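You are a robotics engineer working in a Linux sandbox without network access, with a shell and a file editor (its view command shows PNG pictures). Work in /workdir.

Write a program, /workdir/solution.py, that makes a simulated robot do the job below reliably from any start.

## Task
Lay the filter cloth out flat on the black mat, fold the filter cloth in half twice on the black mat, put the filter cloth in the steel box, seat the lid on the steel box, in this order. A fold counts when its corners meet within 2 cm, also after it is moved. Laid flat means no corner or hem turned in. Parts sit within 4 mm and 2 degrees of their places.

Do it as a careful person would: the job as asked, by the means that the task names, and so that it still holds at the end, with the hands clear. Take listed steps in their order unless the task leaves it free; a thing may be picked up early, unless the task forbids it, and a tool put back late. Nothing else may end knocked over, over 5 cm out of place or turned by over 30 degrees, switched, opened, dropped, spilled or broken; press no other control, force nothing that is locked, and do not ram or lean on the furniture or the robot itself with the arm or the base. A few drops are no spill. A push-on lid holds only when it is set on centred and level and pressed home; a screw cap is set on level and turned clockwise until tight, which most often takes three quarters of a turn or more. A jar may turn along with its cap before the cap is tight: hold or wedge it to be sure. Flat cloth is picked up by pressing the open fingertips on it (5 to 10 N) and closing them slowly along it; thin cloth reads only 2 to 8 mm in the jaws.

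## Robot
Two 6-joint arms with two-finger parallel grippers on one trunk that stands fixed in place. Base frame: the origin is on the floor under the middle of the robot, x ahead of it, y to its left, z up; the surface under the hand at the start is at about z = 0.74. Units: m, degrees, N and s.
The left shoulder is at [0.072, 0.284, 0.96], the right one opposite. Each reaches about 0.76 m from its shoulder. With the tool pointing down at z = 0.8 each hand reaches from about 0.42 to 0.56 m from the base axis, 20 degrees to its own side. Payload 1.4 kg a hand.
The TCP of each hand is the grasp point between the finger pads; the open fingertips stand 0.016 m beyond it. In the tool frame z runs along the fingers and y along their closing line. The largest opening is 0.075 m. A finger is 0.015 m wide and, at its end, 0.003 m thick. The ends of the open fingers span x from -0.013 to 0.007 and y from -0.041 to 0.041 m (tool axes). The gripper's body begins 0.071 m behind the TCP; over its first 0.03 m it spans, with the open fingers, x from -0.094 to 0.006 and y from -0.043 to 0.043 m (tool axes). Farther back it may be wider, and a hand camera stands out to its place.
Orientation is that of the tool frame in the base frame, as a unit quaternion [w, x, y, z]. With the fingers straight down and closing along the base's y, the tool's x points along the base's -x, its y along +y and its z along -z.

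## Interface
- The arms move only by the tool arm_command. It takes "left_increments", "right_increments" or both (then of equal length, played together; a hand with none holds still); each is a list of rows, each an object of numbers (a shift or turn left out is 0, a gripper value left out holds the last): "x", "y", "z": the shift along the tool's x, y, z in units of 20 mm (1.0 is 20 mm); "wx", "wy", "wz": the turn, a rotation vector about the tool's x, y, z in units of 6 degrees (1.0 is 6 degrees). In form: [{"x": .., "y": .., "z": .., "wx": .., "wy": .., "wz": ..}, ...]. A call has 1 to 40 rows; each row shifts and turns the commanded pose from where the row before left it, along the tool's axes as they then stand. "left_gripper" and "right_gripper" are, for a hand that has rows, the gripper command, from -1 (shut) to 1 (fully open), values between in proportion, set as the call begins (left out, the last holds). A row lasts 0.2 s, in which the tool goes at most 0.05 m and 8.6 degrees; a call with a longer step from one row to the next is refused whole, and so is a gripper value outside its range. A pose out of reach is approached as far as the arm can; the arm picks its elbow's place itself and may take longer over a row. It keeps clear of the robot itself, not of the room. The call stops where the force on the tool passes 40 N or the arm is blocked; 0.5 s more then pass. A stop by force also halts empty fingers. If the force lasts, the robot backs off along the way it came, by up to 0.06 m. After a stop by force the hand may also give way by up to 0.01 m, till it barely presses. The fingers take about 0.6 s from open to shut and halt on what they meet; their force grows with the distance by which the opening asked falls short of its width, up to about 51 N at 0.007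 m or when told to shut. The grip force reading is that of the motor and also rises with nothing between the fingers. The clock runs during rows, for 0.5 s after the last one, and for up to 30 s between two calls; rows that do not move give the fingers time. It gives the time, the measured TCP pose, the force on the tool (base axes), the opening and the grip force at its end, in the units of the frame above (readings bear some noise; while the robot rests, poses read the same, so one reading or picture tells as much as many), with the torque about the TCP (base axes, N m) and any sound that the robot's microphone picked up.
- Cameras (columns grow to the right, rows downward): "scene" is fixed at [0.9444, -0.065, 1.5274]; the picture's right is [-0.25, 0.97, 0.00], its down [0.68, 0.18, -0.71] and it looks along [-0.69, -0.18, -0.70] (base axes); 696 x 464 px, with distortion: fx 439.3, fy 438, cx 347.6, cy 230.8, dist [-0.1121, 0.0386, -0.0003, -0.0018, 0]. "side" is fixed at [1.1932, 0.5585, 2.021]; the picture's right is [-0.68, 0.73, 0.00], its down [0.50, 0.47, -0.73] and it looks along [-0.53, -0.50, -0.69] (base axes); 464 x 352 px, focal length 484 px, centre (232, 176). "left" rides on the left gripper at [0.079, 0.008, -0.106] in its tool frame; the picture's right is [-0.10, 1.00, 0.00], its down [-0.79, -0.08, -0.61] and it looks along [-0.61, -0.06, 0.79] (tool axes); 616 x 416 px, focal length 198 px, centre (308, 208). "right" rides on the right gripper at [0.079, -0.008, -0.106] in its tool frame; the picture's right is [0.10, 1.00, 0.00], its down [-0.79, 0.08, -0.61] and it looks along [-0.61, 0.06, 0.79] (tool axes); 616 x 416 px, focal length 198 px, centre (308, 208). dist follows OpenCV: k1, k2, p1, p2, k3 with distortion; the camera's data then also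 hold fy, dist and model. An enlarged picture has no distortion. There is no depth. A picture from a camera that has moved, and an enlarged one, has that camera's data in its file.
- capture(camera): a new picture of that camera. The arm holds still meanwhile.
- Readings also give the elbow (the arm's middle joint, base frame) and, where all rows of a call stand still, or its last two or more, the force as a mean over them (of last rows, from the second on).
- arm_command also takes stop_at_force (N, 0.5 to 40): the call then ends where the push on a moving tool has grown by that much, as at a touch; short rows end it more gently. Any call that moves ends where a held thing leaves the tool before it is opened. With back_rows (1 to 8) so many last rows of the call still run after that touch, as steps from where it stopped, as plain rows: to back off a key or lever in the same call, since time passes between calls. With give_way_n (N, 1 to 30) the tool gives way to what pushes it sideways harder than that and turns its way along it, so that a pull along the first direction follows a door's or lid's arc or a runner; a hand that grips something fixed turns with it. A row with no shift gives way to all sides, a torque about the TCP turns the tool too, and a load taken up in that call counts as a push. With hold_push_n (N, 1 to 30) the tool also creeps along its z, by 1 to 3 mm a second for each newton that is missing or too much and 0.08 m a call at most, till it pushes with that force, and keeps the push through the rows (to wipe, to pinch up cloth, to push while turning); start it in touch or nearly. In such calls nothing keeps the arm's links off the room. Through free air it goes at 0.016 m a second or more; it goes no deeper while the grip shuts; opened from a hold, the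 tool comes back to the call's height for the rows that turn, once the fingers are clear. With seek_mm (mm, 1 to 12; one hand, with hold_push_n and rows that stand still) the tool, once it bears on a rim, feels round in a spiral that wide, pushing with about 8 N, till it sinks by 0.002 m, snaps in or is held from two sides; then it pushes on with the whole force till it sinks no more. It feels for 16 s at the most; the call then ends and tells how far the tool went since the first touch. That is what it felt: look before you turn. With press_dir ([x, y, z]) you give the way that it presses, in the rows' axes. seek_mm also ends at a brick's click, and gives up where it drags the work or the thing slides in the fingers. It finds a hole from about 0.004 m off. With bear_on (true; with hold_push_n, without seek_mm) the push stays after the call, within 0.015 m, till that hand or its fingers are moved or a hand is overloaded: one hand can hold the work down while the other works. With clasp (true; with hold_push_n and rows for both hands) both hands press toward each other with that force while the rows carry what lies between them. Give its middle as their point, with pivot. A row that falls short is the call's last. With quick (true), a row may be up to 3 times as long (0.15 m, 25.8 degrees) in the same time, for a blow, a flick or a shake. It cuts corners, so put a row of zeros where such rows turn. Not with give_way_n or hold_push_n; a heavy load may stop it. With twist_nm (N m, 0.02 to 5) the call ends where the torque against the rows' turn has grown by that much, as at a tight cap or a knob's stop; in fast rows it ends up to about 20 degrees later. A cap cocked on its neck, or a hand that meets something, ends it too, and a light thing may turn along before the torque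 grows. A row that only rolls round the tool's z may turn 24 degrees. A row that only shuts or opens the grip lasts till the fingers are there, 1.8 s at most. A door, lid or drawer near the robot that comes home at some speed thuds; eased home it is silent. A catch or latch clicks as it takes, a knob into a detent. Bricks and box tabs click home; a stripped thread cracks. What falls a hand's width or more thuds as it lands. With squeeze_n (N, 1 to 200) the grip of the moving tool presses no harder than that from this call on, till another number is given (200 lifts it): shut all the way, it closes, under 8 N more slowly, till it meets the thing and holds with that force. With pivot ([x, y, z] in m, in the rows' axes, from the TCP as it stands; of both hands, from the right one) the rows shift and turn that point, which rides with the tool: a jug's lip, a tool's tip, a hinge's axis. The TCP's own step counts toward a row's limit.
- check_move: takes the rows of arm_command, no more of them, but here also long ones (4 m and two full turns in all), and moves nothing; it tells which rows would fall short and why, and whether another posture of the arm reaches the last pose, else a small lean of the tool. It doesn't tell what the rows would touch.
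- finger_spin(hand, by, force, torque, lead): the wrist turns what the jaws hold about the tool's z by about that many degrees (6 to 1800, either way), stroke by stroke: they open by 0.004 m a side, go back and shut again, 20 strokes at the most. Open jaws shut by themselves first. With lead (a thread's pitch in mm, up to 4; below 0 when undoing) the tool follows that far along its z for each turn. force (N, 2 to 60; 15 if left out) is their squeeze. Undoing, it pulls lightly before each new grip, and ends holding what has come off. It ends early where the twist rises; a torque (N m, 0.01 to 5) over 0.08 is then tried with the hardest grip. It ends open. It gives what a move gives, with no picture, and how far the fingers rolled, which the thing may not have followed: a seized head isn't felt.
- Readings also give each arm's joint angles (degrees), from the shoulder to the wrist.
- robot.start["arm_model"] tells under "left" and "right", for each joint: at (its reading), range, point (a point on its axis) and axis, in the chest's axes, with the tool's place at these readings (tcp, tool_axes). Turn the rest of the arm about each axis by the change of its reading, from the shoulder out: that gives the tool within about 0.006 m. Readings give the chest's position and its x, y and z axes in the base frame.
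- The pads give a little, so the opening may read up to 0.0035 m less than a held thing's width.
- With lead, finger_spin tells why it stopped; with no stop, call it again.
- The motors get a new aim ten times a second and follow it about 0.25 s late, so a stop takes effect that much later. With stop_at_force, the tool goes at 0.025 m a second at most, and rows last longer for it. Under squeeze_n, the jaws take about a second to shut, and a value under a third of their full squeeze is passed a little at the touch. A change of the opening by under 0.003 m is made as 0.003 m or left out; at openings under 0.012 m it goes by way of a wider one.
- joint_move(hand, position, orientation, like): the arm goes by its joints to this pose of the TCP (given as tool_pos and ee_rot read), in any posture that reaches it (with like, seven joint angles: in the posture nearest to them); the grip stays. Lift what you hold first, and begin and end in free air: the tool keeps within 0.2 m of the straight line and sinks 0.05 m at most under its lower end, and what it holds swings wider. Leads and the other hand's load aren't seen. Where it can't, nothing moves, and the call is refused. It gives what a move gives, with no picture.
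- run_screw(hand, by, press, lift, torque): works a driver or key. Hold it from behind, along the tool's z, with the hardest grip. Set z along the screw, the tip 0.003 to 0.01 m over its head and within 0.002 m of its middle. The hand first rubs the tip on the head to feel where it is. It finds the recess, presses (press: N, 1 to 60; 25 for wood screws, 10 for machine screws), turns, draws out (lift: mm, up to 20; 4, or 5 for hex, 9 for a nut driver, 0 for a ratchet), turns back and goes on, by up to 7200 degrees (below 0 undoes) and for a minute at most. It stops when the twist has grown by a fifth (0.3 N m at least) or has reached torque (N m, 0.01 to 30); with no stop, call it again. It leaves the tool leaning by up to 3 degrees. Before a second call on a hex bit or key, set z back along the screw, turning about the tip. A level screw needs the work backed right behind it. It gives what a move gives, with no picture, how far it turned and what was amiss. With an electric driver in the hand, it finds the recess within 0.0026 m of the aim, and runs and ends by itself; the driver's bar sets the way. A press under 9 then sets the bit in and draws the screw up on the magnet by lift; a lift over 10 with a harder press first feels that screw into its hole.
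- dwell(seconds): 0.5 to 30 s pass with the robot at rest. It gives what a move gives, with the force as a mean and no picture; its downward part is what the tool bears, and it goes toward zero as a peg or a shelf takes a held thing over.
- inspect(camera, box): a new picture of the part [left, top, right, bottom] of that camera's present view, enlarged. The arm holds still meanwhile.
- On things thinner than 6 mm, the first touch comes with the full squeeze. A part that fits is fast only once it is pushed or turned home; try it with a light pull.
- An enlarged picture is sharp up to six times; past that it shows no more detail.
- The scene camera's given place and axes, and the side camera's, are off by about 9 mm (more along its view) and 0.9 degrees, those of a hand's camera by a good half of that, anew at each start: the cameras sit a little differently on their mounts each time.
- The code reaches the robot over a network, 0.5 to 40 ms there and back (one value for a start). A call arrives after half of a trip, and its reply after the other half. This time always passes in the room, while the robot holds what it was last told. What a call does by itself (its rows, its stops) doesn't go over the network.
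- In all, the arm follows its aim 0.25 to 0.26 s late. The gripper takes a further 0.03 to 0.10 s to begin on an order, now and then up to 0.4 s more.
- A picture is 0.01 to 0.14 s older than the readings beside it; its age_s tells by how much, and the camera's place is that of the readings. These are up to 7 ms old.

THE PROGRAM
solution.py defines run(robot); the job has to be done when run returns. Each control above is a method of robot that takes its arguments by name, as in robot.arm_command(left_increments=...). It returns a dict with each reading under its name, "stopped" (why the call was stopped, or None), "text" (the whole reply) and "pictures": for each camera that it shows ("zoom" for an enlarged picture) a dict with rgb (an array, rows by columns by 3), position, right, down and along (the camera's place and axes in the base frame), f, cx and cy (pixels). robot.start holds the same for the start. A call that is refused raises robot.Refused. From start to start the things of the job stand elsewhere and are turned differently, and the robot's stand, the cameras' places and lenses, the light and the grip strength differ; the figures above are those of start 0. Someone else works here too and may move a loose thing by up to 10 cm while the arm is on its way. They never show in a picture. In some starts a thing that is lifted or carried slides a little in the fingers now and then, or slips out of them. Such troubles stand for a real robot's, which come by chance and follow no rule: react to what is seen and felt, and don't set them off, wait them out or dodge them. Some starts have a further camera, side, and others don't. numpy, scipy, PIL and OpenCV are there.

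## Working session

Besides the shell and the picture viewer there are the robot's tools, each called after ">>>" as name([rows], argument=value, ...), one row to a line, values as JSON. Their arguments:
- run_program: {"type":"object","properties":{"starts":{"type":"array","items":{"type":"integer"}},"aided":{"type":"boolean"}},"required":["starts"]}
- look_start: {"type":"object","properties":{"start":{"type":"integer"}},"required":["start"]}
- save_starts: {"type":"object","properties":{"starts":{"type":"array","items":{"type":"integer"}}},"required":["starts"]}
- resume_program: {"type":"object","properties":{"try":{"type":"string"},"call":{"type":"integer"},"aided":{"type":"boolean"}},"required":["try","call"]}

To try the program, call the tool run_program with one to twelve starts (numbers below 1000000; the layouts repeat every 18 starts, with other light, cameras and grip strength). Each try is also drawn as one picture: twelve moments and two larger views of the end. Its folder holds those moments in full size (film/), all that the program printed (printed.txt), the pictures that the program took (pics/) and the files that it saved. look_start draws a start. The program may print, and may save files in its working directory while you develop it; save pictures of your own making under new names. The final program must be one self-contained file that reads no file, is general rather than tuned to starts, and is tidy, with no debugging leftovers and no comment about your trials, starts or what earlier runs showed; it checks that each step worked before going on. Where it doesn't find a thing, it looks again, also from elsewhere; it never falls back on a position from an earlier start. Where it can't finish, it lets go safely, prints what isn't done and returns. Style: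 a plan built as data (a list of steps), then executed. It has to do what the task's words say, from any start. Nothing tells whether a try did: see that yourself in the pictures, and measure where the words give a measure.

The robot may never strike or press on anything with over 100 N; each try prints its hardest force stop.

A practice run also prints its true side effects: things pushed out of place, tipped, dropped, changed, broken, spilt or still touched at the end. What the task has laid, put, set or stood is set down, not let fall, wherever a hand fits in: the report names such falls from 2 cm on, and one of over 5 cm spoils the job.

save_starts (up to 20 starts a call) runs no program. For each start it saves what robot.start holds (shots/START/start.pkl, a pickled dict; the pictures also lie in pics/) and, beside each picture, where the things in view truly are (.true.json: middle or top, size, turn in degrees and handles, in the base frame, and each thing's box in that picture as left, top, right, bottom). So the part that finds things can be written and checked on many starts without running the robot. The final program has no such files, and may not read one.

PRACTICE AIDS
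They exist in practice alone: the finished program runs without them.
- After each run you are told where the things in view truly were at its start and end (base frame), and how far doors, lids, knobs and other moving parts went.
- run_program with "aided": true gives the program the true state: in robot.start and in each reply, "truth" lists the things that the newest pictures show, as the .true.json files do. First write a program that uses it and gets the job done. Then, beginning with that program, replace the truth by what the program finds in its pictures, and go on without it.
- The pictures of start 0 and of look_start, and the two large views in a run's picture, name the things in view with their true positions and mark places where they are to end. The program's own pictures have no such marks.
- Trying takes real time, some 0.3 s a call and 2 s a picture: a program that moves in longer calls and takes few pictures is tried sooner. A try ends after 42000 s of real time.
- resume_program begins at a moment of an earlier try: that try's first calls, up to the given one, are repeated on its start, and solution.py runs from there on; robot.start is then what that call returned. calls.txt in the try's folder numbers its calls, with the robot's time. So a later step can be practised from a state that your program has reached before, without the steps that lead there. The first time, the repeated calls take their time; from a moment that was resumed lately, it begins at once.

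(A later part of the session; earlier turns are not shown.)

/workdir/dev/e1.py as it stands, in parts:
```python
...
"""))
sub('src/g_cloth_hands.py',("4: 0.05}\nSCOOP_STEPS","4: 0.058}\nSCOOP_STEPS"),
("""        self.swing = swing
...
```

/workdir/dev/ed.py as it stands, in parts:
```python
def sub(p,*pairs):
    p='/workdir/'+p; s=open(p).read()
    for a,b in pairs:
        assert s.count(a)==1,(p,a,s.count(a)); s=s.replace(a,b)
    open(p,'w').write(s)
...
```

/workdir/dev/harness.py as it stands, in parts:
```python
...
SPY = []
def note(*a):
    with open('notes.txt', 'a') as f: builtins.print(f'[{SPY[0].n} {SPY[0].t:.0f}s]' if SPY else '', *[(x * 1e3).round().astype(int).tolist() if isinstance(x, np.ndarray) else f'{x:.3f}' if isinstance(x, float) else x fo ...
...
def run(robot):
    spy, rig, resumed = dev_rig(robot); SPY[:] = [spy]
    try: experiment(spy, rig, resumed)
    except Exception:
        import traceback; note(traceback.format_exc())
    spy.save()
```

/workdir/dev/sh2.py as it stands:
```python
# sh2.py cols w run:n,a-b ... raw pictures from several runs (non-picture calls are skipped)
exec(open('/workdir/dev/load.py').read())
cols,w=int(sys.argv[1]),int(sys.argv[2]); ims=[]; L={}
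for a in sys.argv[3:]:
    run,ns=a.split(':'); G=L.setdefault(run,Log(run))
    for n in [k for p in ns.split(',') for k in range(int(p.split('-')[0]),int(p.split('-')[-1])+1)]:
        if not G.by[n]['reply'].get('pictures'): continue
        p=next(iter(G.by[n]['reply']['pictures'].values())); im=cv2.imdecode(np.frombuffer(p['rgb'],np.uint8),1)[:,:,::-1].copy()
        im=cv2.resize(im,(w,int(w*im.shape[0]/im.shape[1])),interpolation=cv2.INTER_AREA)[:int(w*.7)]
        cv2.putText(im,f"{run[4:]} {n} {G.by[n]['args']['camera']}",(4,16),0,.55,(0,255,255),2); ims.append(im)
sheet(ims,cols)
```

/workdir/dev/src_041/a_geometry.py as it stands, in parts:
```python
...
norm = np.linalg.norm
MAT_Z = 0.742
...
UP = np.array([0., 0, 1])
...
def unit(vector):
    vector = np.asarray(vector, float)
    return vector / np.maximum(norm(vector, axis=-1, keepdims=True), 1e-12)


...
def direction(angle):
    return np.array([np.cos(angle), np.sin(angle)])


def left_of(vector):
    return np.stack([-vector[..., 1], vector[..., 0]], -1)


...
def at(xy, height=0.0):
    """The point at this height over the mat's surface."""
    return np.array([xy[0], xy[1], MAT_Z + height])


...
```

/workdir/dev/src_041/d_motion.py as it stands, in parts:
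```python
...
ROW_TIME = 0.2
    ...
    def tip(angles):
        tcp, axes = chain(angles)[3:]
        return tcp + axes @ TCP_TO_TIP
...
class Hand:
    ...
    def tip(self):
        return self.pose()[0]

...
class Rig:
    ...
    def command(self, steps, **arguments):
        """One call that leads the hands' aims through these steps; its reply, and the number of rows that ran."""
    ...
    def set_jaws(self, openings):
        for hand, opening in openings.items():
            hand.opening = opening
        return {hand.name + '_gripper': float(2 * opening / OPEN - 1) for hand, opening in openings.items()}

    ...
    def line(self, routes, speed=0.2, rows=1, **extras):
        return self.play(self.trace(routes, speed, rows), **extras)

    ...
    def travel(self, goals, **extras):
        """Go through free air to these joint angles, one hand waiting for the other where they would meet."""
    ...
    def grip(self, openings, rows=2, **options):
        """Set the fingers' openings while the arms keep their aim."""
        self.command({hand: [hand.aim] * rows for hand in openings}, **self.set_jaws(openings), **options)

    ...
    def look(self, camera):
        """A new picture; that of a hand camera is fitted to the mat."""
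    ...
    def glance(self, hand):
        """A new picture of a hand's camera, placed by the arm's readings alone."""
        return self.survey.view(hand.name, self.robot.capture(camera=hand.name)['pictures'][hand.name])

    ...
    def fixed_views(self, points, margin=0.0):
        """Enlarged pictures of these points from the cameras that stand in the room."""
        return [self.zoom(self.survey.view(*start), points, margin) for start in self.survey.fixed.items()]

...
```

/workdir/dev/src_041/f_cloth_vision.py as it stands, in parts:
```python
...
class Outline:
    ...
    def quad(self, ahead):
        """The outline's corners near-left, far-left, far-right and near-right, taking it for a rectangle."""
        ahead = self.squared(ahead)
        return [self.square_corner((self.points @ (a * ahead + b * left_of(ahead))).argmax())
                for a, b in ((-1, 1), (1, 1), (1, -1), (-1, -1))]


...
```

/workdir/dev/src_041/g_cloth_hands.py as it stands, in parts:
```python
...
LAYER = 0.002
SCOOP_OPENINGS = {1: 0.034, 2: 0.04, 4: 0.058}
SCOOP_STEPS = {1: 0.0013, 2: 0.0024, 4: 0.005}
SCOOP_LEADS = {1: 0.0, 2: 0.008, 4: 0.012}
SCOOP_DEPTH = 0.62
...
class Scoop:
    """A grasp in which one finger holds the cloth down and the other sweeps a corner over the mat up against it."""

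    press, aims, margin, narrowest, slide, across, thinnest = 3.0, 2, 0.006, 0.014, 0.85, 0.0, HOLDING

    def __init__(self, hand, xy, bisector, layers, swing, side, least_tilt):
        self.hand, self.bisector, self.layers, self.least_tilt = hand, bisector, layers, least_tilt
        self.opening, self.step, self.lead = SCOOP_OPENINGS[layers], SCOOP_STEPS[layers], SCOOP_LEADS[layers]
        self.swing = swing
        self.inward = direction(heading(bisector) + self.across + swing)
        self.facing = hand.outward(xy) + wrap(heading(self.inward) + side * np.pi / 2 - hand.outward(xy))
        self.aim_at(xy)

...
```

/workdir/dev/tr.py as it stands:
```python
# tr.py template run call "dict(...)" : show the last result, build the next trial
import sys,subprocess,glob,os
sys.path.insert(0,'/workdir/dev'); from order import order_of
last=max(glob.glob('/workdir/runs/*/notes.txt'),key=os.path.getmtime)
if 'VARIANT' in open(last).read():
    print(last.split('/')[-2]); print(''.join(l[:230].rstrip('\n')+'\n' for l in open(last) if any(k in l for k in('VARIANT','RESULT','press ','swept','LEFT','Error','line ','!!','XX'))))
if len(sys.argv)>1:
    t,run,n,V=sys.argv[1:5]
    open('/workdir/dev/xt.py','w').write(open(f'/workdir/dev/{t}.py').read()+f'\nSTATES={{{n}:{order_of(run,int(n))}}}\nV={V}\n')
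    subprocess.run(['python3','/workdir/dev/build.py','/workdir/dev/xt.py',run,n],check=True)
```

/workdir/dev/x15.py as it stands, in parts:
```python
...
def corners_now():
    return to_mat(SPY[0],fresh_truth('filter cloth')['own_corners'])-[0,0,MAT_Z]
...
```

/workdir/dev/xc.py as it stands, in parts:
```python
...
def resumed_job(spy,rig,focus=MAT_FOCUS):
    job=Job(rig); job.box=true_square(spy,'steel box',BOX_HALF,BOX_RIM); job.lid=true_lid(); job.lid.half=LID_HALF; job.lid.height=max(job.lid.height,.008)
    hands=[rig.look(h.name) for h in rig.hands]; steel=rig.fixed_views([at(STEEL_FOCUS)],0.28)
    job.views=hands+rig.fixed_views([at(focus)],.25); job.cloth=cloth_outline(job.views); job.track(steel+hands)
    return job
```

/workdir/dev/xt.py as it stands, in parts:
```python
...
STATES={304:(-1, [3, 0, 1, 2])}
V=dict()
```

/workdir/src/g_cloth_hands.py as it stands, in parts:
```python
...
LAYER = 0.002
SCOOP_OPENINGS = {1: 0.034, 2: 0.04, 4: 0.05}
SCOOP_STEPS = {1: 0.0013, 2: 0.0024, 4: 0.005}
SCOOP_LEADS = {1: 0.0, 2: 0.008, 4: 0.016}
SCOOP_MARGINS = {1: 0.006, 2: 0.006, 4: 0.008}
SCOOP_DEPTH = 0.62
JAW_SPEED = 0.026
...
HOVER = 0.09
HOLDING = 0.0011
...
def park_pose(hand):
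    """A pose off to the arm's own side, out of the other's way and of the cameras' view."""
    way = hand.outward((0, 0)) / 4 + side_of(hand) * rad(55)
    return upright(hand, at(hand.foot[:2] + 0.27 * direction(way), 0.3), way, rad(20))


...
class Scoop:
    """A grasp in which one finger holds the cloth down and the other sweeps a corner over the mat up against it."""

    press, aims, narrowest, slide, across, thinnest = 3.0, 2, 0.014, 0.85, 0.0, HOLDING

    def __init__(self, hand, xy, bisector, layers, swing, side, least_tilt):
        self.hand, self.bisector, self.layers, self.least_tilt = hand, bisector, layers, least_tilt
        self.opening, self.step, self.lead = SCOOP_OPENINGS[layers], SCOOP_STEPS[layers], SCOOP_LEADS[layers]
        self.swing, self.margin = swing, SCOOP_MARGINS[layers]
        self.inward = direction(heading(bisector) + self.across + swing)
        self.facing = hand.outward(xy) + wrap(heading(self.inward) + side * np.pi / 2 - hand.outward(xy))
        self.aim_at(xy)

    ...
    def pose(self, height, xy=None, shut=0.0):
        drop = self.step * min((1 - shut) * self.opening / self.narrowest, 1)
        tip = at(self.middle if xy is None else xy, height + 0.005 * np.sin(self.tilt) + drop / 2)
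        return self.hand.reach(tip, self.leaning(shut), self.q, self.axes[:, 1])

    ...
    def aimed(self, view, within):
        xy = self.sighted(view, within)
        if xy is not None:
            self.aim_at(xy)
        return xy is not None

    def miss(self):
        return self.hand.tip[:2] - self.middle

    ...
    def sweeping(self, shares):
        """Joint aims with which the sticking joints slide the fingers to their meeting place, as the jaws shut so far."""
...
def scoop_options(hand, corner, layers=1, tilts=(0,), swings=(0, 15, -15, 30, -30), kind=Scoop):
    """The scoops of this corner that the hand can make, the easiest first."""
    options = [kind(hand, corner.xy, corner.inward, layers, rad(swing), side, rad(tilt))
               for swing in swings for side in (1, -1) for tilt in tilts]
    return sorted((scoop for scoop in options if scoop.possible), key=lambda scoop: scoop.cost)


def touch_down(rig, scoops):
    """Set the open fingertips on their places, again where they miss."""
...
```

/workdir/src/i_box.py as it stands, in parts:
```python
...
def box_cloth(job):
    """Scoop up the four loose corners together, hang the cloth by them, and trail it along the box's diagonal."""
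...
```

View /workdir/dev/t.png

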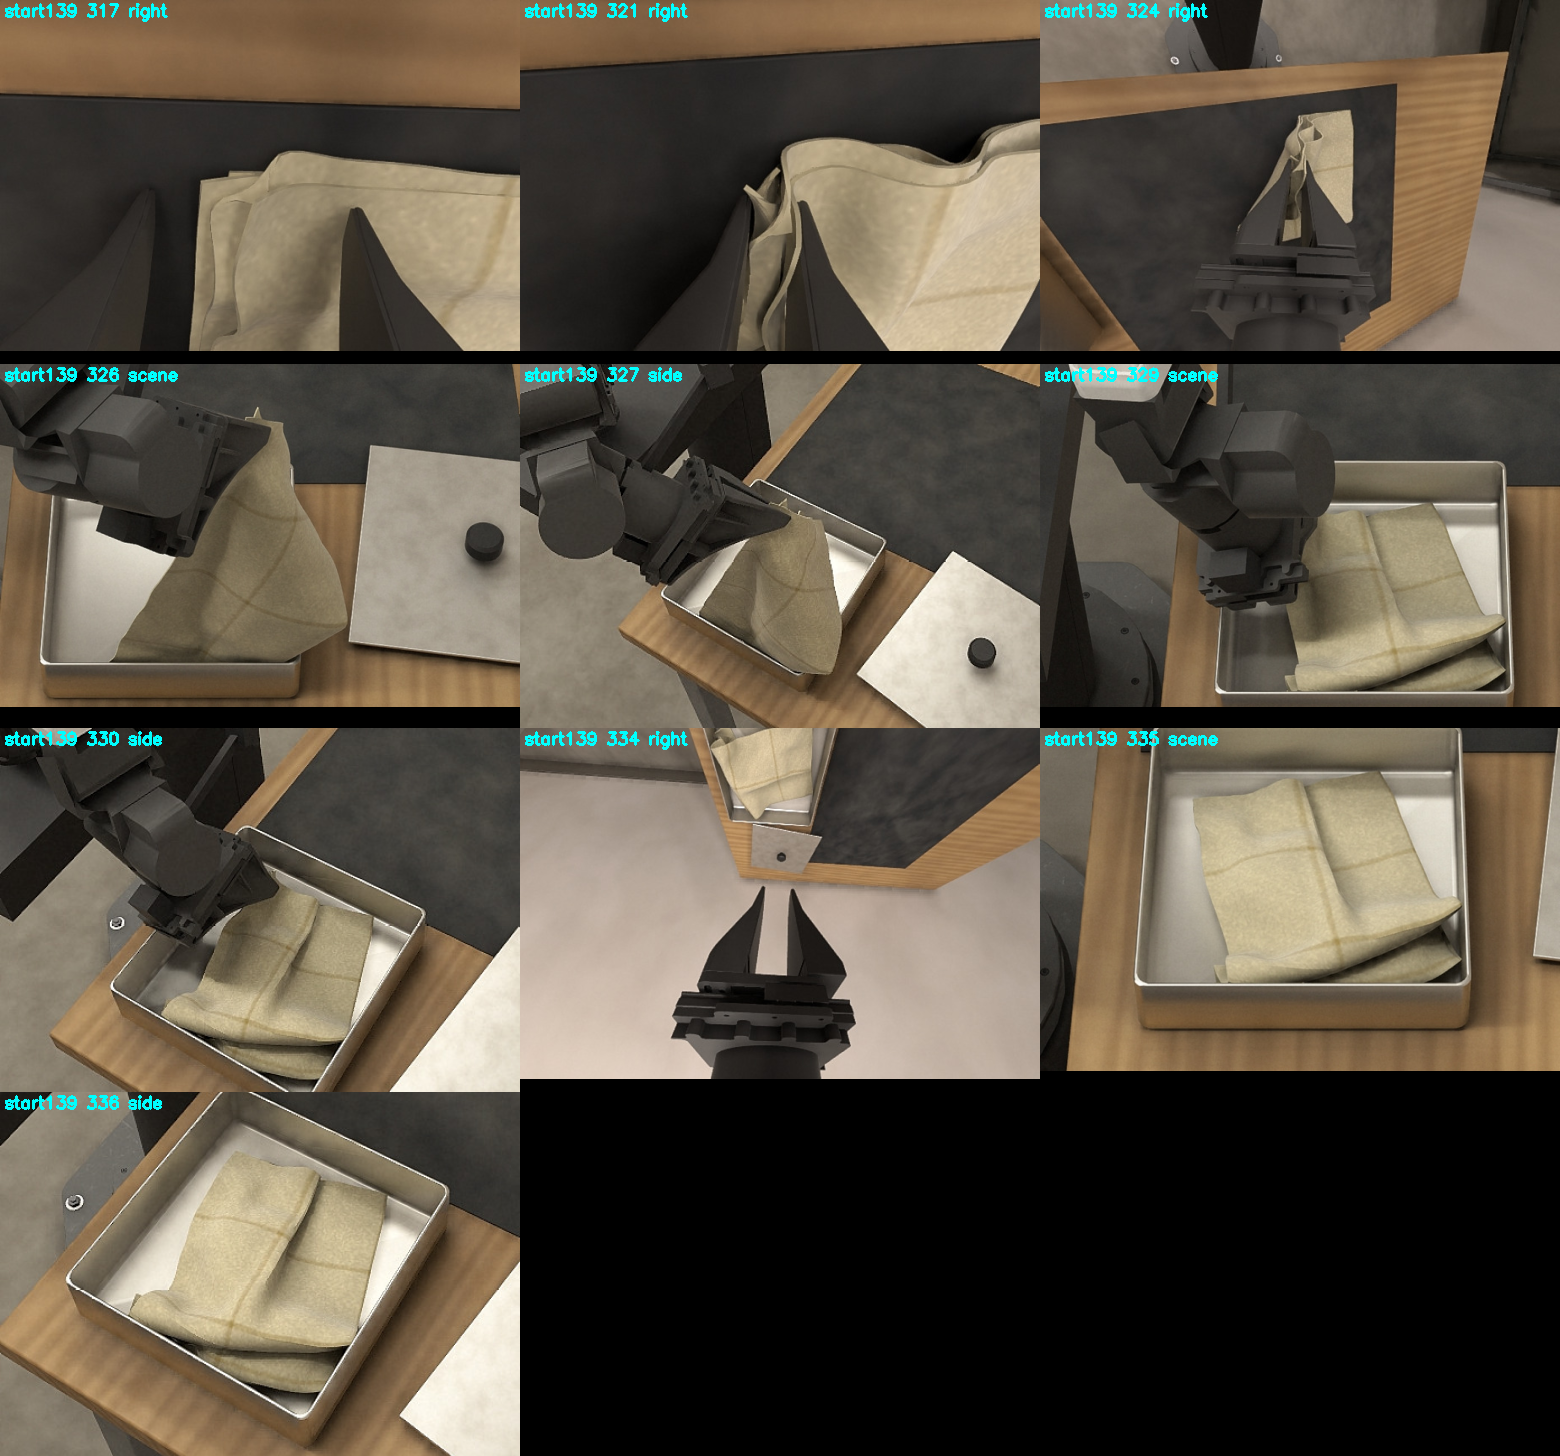

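```bash
cd /workdir; cat dev/an108.py; python3 dev/an108.py 030 039
```

```text
# all 4-layer loose-corner scoops: state before, tips in the jaws (layer order), result
import sys,re,os,numpy as np
np.set_printoptions(linewidth=220)
for run in sorted(os.listdir('/workdir/runs')):
    if not(sys.argv[1]<=run[:3]<=sys.argv[2]) or not os.path.exists(f'/workdir/runs/{run}/notes.txt'): continue
    tag=''; order=None; F=None; flat=None; rec=None
    for l in open(f'/workdir/runs/{run}/notes.txt'):
        if '####' in l: tag=l.split('#### ')[1].strip(); continue
        m=re.search(r' limp .* hem (-?1)',l)
        if m:
            side=int(m[1]); near=F[:,0]<F[:,0].mean(); bottom=(F[:,1]-F[:,1].mean())*side<0
            try: order=[int(np.flatnonzero((near==a)&(bottom==b))[0]) for a,b in((1,1),(1,0),(0,0),(0,1))]; flat=F[order]; tries=0
            except IndexError: order=None
        if order is None: pass
        elif tag.startswith('put') and 'press r' in l:
            m=re.search(r'press r \[ *(\S+?)\.? +(\S+?)\.?\] in (\S+) .* z(\S+) off (\S+) F(\S+) step (\S+)',l); tries+=1
            rec=dict(x=m[1],off=m[5],F=m[6],st=m[7],before=F[order],left='')
        elif rec and 'held Scoop' in l: rec['held']=re.search(r'(op\d+).*\| (w\d+)',l).group(1,2); rec['depth']=sorted(-t[2] for t in eval(l.split('tool ')[1]))
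        elif rec and 'swept' in l: rec['sw']=l.split('lag ')[1].strip()
        elif rec and 'LEFT' in l and 'missed True' in l: rec['left']='LEFT'
        m=re.search(r'(== area).*?(\[\[.*?\]\])',l)
        if m:
            F=np.array(eval(m[2]),float)
            if rec and 'held' in rec:
                u=np.array([-1,side])/2**.5; B=rec['before']; P=F[order]
                if P[:,1].mean()<-200: u2=np.sign(P[:,:2].mean(0)-[-100,-317])/2**.5
                else: u2=u
                xy=lambda P:max(np.linalg.norm((a-b)[:2]) for a in P for b in P)
                o=lambda P,u:((P[:,:2]-P[1:,:2].mean(0))@u).round().astype(int)
                print(run[:3],run[9:].rjust(3),tries,'nb'+'SW'[order[0]%2],f'h{side:+d} flat{flat[0,2]:3.0f} z',str(B[:,2].astype(int)).ljust(13),str(o(B,u)).ljust(17),f'xy{xy(B):3.0f} x{rec["x"]} off {rec["off"]:6} F{rec["F"]:2} st{rec["st"]}',*rec['held'],rec.get('sw','').ljust(7),str(rec['depth']).ljust(16),'->',str(o(P,u2)).ljust(17),f'xy{xy(P):3.0f}',rec['left'])
            rec=None
034  37 1 nbS h+1 flat  2 z [2 1 7 7]     [  2   6   6 -12] xy 19 x-129 off 1,-4   F6  st5.0 op50 w38 -2 z2.1 [0, 6, 18, 18]   -> [ 3 -2  5 -2]     xy 11 
034  38 1 nbS h+1 flat  9 z [ 1  3  5 37] [  58   61   63 -123] xy189 x-225 off 0,-1   F5  st5.0 op50 w25 12 z2.2 [-36, -8, 5, 6]  -> [  41   55   69 -124] xy193 LEFT
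034  38 2 nbS h+1 flat  9 z [ 1  2 -1 28] [  41   55   69 -124] xy193 x-236 off -3,4   F6  st6.8 op50 w23 17 z2.1 [-61, -15, 3, 6] -> [  31   48   70 -117] xy187 LEFT
034  38 3 nbS h+1 flat  9 z [ 1  0 -1 30] [  31   48   70 -117] xy187 x-254 off 0,2    F9  st3.5 op50 w23 3 z-0.4 [-8, -6, 1, 10]  -> [  25   55   76 -131] xy214 LEFT
034  41 1 nbW h-1 flat 19 z [ 1  2 13  9] [  54   57   53 -109] xy167 x-194 off -6,2   F11 st5.0 op50 w23 -0 z3.2 [-48, -1, 8, 22] -> [  29   49   53 -102] xy155 LEFT
034  41 2 nbW h-1 flat 19 z [ 1  1 11  6] [  29   49   53 -102] xy155 x-207 off -6,-0  F11 st6.8 op50 w18 2 z2.5  [-66, -8, -2, 20] -> [  23   38   62 -101] xy164 LEFT
034  41 3 nbW h-1 flat 19 z [ 1  1 10  5] [  23   38   62 -101] xy164 x-219 off -4,-1  F6  st3.5 op50 w18 -1 z2.9 [-36, -14, -12, 13] -> [-53 -59 150 -91] xy285 LEFT
034  48 1 nbW h-1 flat  1 z [5 4 7 9]     [ 4 -2  2  0]     xy 31 x-186 off -4,1   F8  st5.0 op50 w30 -1 z4.0 [5, 7, 10, 17]   -> [ 7 -6  4  2]     xy 29 
034  49 1 nbS h-1 flat  3 z [ 1  8 14  9] [ 8  2  6 -8]     xy 18 x-200 off -3,1   F7  st5.0 op50 w38 -1 z4.8 [9, 12, 17, 17]  -> [ 4 -4  6 -2]     xy 26 
034  53 1 nbS h+1 flat  6 z [ 1  5  5 11] [ 1  0  7 -7]     xy 16 x-189 off -0,0   F6  st5.0 op50 w36 0 z3.0  [4, 5, 6, 24]    -> [-5 -6  5  1]     xy 14 
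035  55 1 nbS h-1 flat  5 z [ 3  8  1 18] [ 13   4   8 -12] xy 25 x-151 off -2,3   F6  st5.0 op50 w37 1 z5.0  [3, 4, 6, 24]    -> [ 5 -2  2  0]     xy 17 
035  56 1 nbS h+1 flat  6 z [1 4 3 8]     [-2 -3  7 -5]     xy 14 x-230 off -1,-3  F6  st5.0 op50 w32 1 z2.2  [1, 6, 9, 26]    -> [-25 -11   8   2] xy 34 LEFT
035  57 1 nbS h+1 flat  0 z [ 4 11 17 18] [ 5 -4 13 -8]     xy 23 x-226 off 1,-3   F11 st5.0 op50 w31 2 z2.6  [-1, 0, 4, 14]   -> [-17  -8  12  -4] xy 30 LEFT
035  61 1 nbS h-1 flat  1 z [ 1  2  9 15] [  7   3   8 -12] xy 21 x-141 off -4,-2  F8  st5.0 op50 w40 -2 z3.4 [3, 8, 14, 23]   -> [ 8 -2  8 -6]     xy 18 
035  62 1 nbS h-1 flat  1 z [ 3  1  1 11] [-2 -7 10 -4]     xy 21 x-203 off -5,0   F10 st5.0 op50 w33 -1 z3.8 [0, 9, 10, 29]   -> [ 2 -6  7  0]     xy 28 
035  66 1 nbS h+1 flat 11 z [ 6 12  9 19] [  9  -3  14 -12] xy 30 x-188 off -1,-1  F9  st5.0 op50 w36 0 z3.7  [5, 7, 11, 24]   -> [-3 -4 12 -8]     xy 26 
035  68 1 nbS h+1 flat 14 z [ 1  3  5 13] [ 1 -2  8 -6]     xy 21 x-132 off 0,-3   F11 st5.0 op50 w41 -1 z2.4 [0, 3, 4, 28]    -> [ 2 -2  3 -1]     xy 24 
035  71 1 nbS h-1 flat  1 z [ 2  1  2 15] [ 0 -1  9 -8]     xy 19 x-190 off -2,-0  F11 st5.0 op50 w31 0 z3.5  [0, 7, 7, 23]    -> [-25  -9   9   0] xy 35 LEFT
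036  76 1 nbS h+1 flat  7 z [4 4 0 8]     [-6 -5  8 -3]     xy 16 x-229 off 0,-1   F7  st5.0 op58 w35 -0 z2.8 [0, 5, 6, 16]    -> [-4 -8  7  1]     xy 18 
036  80 1 nbS h-1 flat 13 z [ 1  2 10 19] [-2 -3  9 -6]     xy 18 x-209 off -6,-1  F8  st5.0 op58 w30 1 z3.5  [-3, 5, 16, 33]  -> [-35 -12   9   3] xy 44 LEFT
036  84 1 nbS h-1 flat  1 z [2 4 2 7]     [-2 -4  8 -3]     xy 17 x-199 off -6,-2  F10 st5.0 op58 w42 -1 z3.3 [7, 13, 13, 17]  -> [ 1 -7  7  0]     xy 28 
036  88 1 nbS h+1 flat  1 z [1 3 3 6]     [-2 -3  9 -6]     xy 21 x-217 off -1,-3  F8  st5.0 op58 w42 -3 z0.1 [-1, 10, 14, 29] -> [ 1 -7 10 -3]     xy 18 
037 100 3 nbS h-1 flat  7 z [ 1  2 10 10] [ 0  0  9 -9]     xy 26 x-183 off -4,-1  F12 st3.5 op58 w32 3 z0.9  [-13, 2, 25, 32] -> [-28 -15  12   3] xy 43 
037 102 1 nbS h-1 flat  6 z [ 1  5 12 12] [ 4 -1  6 -5]     xy 13 x-190 off -6,-1  F10 st5.0 op58 w38 0 z3.4  [3, 4, 18, 18]   -> [-1 -2  6 -4]     xy 11 
037 103 1 nbW h+1 flat  1 z [1 2 7 8]     [-4 -2  6 -4]     xy 17 x-191 off 1,-5   F9  st5.0 op58 w40 2 z2.0  [-1, 6, 11, 27]  -> [-5 -3  2  1]     xy 26 
037 107 3 nbS h-1 flat  5 z [ 1  8  9 11] [-1 -2  8 -6]     xy 30 x-211 off -5,1   F10 st3.5 op58 w27 9 z0.7  [-11, -10, 13, 17] -> [-26 -18  12   5] xy 40 
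037 116 1 nbW h+1 flat  7 z [ 7  9 18 18] [ 3  7  1 -8]     xy 15 x-206 off 3,-5   F12 st5.0 op58 w40 6 z3.7  [6, 7, 10, 26]   -> [-2 -3  2  1]     xy 21 
037  95 1 nbS h+1 flat  8 z [ 3  1 12 15] [  9   8   7 -15] xy 29 x-223 off -2,0   F10 st5.0 op58 w38 5 z5.4  [-4, 0, 8, 25]   -> [ -4 -10  17  -7] xy 27 
037  98 1 nbW h+1 flat  5 z [10 12 21 18] [-5  3  2 -5]     xy 13 x-192 off -0,-3  F9  st5.0 op58 w34 6 z3.6  [15, 15, 16, 29] -> [-6 -4  0  4]     xy 17 
038 111 1 nbW h+1 flat  6 z [ 6 11 11 12] [ 1  1 -3  1]     xy 26 x-229 off -1,-2  F9  st5.0 op58 w39 5 z2.0  [4, 9, 14, 35]   -> [-5 -3 -5  8]     xy 23 
038 112 1 nbS h+1 flat  9 z [ 1  3 -1 17] [ 2 -2 11 -9]     xy 20 x-235 off -0,-3  F6  st5.0 op58 w38 -1 z1.5 [0, 3, 5, 24]    -> [ -7 -16  12   3] xy 30 LEFT
038 113 1 nbW h-1 flat  1 z [1 3 1 9]     [-8 -9  9  0]     xy 18 x-214 off -3,-2  F4  st5.0 op58 w46 -3 z4.2 [5, 14, 18, 44]  -> [-7 -8  4  4]     xy 16 
038 115 1 nbW h-1 flat  8 z [ 3  6 14  7] [ 0  2 -2  0]     xy 13 x-146 off -6,-1  F12 st5.0 op58 w36 1 z4.2  [8, 11, 19, 32]  -> [-3 -2 -2  4]     xy  8 
038 120 1 nbW h-1 flat  1 z [ 1  3 16 12] [ 0  2  0 -2]     xy  7 x-200 off -5,-2  F10 st5.0 op58 w38 0 z3.8  [-1, 3, 22, 35]  -> [-15  -1  -1   2] xy 17 
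038 122 1 nbW h+1 flat  3 z [ 1 10  8 16] [ 0 -5  5  0]     xy 11 x-128 off -1,-2  F11 st5.0 op58 w42 0 z1.9  [-1, 15, 17, 34] -> [-15  -1   0   0] xy 17 
039 127 1 nbW h+1 flat  1 z [ 3  2 17 12] [ 7  5 -3 -2]     xy 11 x-137 off 1,-3   F7  st5.0 op58 w45 -1 z1.6 [4, 5, 18, 21]   -> [-10   0   2  -2] xy 13 
039 128 1 nbW h+1 flat 12 z [1 1 2 9]     [-16   2   4  -5] xy 20 x-219 off -1,1   F5  st5.0 op58 w42 -0 z1.9 [-4, 5, 8, 18]   -> [-14   0   1  -2] xy 19 
039 129 1 nbW h+1 flat 11 z [ 1  3 21 21] [-8  6 -2 -4]     xy 18 x-224 off -1,5   F10 st5.0 op58 w40 5 z0.4  [-6, 1, 32, 33]  -> [-34  -8   4   3] xy 42 
039 130 1 nbW h+1 flat  1 z [ 1  2 11 10] [ 1  3  0 -3]     xy 12 x-229 off -1,-2  F7  st5.0 op58 w32 -1 z1.7 [6, 9, 16, 26]   -> [-32  -7   3   4] xy 38 LEFT
039 131 1 nbW h-1 flat  5 z [3 4 4 9]     [ 0 -4  6 -2]     xy 10 x-203 off -4,-1  F9  st5.0 op58 w42 -3 z5.4 [6, 9, 16, 23]   -> [-6  0  1 -1]     xy 12 
039 134 1 nbW h+1 flat  1 z [ 7  6 11 16] [ 2  0 -2  2]     xy  4 x-202 off 1,-6   F9  st5.0 op58 w37 5 z2.2  [1, 8, 9, 32]    -> [-9 -6 -6 12]     xy 30 LEFT
039 135 1 nbW h-1 flat  1 z [ 2  4 14  7] [ 6  8 -5 -3]     xy 14 x-224 off -5,0   F7  st5.0 op58 w38 -1 z6.7 [10, 16, 22, 31] -> [ 2 -3  1  1]     xy 10 
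039 137 1 nbW h-1 flat  1 z [ 1  3 12 11] [ 0 -1  0  1]     xy 14 x-142 off -5,-0  F8  st5.0 op58 w35 2 z3.3  [1, 6, 12, 17]   -> [-10  -7   1   6] xy 18 
039 139 1 nbW h-1 flat  7 z [ 1  6  8 11] [ 2  8 -7 -1]     xy 17 x-195 off -6,-2  F9  st5.0 op58 w42 3 z3.0  [0, 5, 12, 43]   -> [-26  -5  -4   9] xy 35 
039 140 1 nbW h-1 flat 10 z [1 2 4 7]     [ 0  1  3 -4]     xy  7 x-137 off -5,-2  F11 st5.0 op58 w56 -1 z3.0 [1, 4, 5, 6]     -> [-15  -2  -4   6] xy 21 
039 142 1 nbW h+1 flat 13 z [ 5  7 13  9] [ 5  8 -4 -4]     xy 13 x-220 off 0,-6   F7  st5.0 op58 w41 4 z1.6  [6, 13, 19, 33]  -> [-7  2 -3  1]     xy 15 
```

```bash
cd /workdir; cp src/i_box.py dev/i_box_swing.py; cp dev/src_039/i_box.py src/i_box.py; python3 - <<'EOF'
import sys; sys.path.insert(0,'/workdir/dev')
from ed import *
sub('src/g_cloth_hands.py',("SCOOP_OPENINGS = {1: 0.034, 2: 0.04, 4: 0.05}","SCOOP_OPENINGS = {1: 0.034, 2: 0.04, 4: 0.058}"),
 ("SCOOP_LEADS = {1: 0.0, 2: 0.008, 4: 0.016}\nSCOOP_MARGINS = {1: 0.006, 2: 0.006, 4: 0.008}","SCOOP_LEADS = {1: 0.0, 2: 0.008, 4: 0.012}"),
 ("press, aims, narrowest, slide, across, thinnest = 3.0, 2, 0.014, 0.85, 0.0, HOLDING","press, aims, margin, narrowest, slide, across, thinnest = 3.0, 2, 0.006, 0.014, 0.85, 0.0, HOLDING"),
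 ("        self.swing, self.margin = swing, SCOOP_MARGINS[layers]\n","        self.swing = swing\n"))
EOF
diff -r src dev/src_041 | head -5
cat > dev/x30.py <<'EOF'
def stage_left(s,off):
    C=corners_now(); t,A=s.hand.pose(); note('   LEFT',f'pic{SPY[0].n} share {off:.2f} missed {bool((C[:,2]<.025).any())} tool',(C[ORDER]-(t-[0,0,MAT_Z]))@A)
def stage_fold(tag,scoops): pass
def state(tag,s):
    h=s.hand; SPY[0].inspect(camera='right',box=[218,120,398,242]); C=corners_now()[ORDER]; t,A=h.pose(); y=A[:,1]*np.sign(A[:2,1]@s.inward)
    f=[t+k*y*h.width/2-[0,0,MAT_Z] for k in(-1,1)]; o=ORIGIN[0]
    note('XX',tag,f'w{h.width*1e3:.1f} F{h.force[2]:.0f} outer',np.array([(f[0][:2]-o)@s.inward,f[0][2]]),'inner',np.array([(f[1][:2]-o)@s.inward,f[1][2]]),'lat',np.array([(t[:2]-o)@left_of(s.inward)]),'| in',(C[:,:2]-o)@s.inward,'lat',(C[:,:2]-o)@left_of(s.inward),'z',C[:,2])
def stage_scoop(tag,scoops):
    if tag in('down','shut'): state(tag,scoops[0])
def spread_now(tag,u):
    P=corners_now()[ORDER]; Q=P-P.mean(0); u=np.r_[u,0]; v=np.cross(UP,u)
    note('RESULT',tag,'out',Q@u,'lat',Q@v,'z',P[:,2],f'D {max(norm(a-b) for a in P for b in P)*1e3:.0f} xy {max(norm((a-b)[:2]) for a in P for b in P)*1e3:.0f}')
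ORDER=None; ORIGIN=[0]
class Nip(Scoop):
    def place(self):
        self.opening,self.step,self.lead=V['op'],V['st'],V['ld']
        super().place()
    def amiss(self,rig): return not -0.003 < self.miss() @ self.inward < 0.003 or norm(self.miss()) > 0.005
def nip(job):
    rig,hand=job.rig,job.rig.right
    corner = job.cloth.quad(job.site.ahead)[0 if job.hem_side > 0 else 3]; ORIGIN[0]=corner.xy
    Nip.aims=3; Nip.press=V.get('press',3.)
    s=[s for s in scoop_options(hand,corner,4,(0,),(0,),Nip) if direction(s.facing)@job.site.ahead>0][0]
    rig.travel({hand:s.pose(HOVER),rig.left:park_pose(rig.left)},openings={hand:s.opening})
    s.aimed(rig.look(hand.name),.02); touch_down(rig,[s]); state('nip down',s)
    closed = JAW_SPEED * ROW_TIME * np.arange((s.opening-V['to']) / JAW_SPEED / ROW_TIME + 2)
    path=s.sweeping(np.minimum(closed,s.opening-V['to'])/s.opening)
    rig.command({hand: list(np.linspace(hand.aim, path[0], 3)[1:])})
    rig.command({hand: path[1:]}, **rig.set_jaws({hand:V['to']}), squeeze_n=30)
    state('nipped',s)
    rig.grip({hand:V['to']+.008}); rig.line({hand:[s.pose(.04,hand.tip[:2])]},speed=.08); state('left',s)
def experiment(spy,rig,resumed):
    global ORDER
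    hem,ORDER=STATES[spy.n]
    job=resumed_job(spy,rig); job.hem_side=hem
    note('VARIANT',V); spread_now('F2',unit(np.array([-1.,hem])))
    nip(job)
    try: box_cloth(job)
    except Failed as e: return note('RESULT',e)
    rig.glance(rig.right); c=corners_now().mean(0)[:2]
    spread_now('BOX',unit(np.sign(c-job.box.middle))); rig.fixed_views([at(job.box.middle)],.12)
EOF
python3 dev/tr.py x30 039_start139 304 "dict(op=.026,st=.0045,ld=.008,to=.006)" >/dev/null
```

```text
diff -r src/i_box.py dev/src_041/i_box.py
5,7c5,8
< BOX_LIFTING = ((0.008, 0.03, 5), (0.03, 0.06, 10))
< BOX_HANGING = ((0.1, 0.14, 30), (0.16, 0.235, 40), (0.16, 0.27, 20))
< BOX_TRAILING = ((0.165, 0.27, 20), (0.15, 0.2, 20), (0.07, 0.135, 25), (0.02, 0.07, 36), (0, 0.025, 36))
```

>>> resume_program(try="039_start139", call=304, aided=true)

```text
start 139: the program ran to its end; ended at 405 s after 47 calls; force stops 0; side effects: none; picture: runs/048_start139/film.png
truly, at the start (base frame, m): filter cloth middle [0.429, 0.252, 0.758], its own corners [[0.464, 0.34, 0.743], [0.502, 0.197, 0.741], [0.467, 0.133, 0.743], [0.354, 0.272, 0.741]], 25% lying open; black mat top [0.48, -0.02, 0.742], turned -90.0 degrees; cloth box top [0.38, -0.337, 0.744], turned -90.0 degrees; steel lid middle [0.643, -0.302, 0.758], turned -8.0 degrees; steel box middle [0.38, -0.337, 0.765], turned -90.0 degrees
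truly, at the end (base frame, m): filter cloth middle [0.367, -0.327, 0.753], its own corners [[0.315, -0.409, 0.747], [0.304, -0.406, 0.753], [0.302, -0.414, 0.757], [0.313, -0.396, 0.745]], 25% lying open; black mat top [0.48, -0.02, 0.742], turned -90.0 degrees; cloth box top [0.38, -0.337, 0.744], turned -90.0 degrees; steel lid middle [0.643, -0.302, 0.758], turned -8.0 degrees; steel box middle [0.38, -0.337, 0.765], turned -90.0 degrees
```

```bash
cd /workdir; python3 dev/tr.py; cat > dev/shp.py <<'EOF'
# shp.py cols w run first : all pictures of a run from this call on
import sys,subprocess,pickle
D=pickle.load(open(f'/workdir/runs/{sys.argv[3]}/log.pkl','rb')); last=int(sys.argv[5]) if len(sys.argv)>5 else 10**9
ns=[str(e['n']) for e in D['log'] if int(sys.argv[4])<=e['n']<=last and e['reply'].get('pictures')]
subprocess.run(['python3','/workdir/dev/sh2.py',sys.argv[1],sys.argv[2],sys.argv[3]+':'+','.join(ns)])
EOF
python3 dev/shp.py 4 400 048_start139 314
```

```text
048_start139
[311 0s] VARIANT {'op': 0.026, 'st': 0.0045, 'ld': 0.008, 'to': 0.006}
[311 0s] RESULT F2 out [2, 8, -8, -2] lat [1, 4, -1, -4] z [1, 6, 8, 11] D 17 xy 17
[323 364s] XX nip down w25.5 F8 outer [-3, -2] inner [22, 1] lat [-7] | in [8, 1, 17, 7] lat [0, -4, 3, 2] z [0, 1, 4, 10]
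[326 366s] XX nipped w6.5 F7 outer [16, 0] inner [22, 2] lat [-7] | in [11, 18, 21, 13] lat [1, -4, 6, 0] z [0, 2, 4, 16]
[329 374s] XX left w14.4 F-4 outer [14, 39] inner [28, 41] lat [-8] | in [9, 8, 21, 8] lat [1, -4, 4, 2] z [1, 8, 7, 12]
[337 384s] press r [-202.  -45.] in 43 face -47 tilt 0 z-1 off -0,-1 F8 step 5.0 |
[338 384s] XX down w58.5 F8 outer [-5, -3] inner [53, 1] lat [0] | in [9, 7, 20, 6] lat [1, -5, 4, 2] z [1, 7, 7, 15]
[340 388s]   swept w34 lag 7 z1.2
[341 388s] XX shut w3.4 F6 outer [44, 1] inner [48, 2] lat [1] | in [44, 42, 40, 34] lat [-1, -7, 3, -9] z [6, 11, 15, 32]
[344 392s]    LEFT pic344 share 0.11 missed False tool [[-1, 0, -3], [-8, 0, -9], [3, 0, -13], [-9, 2, -31]]
[349 405s] RESULT BOX out [-10, -3, 3, 10] lat [-4, 7, -3, 1] z [3, 5, 11, 15] D 24 xy 21
```

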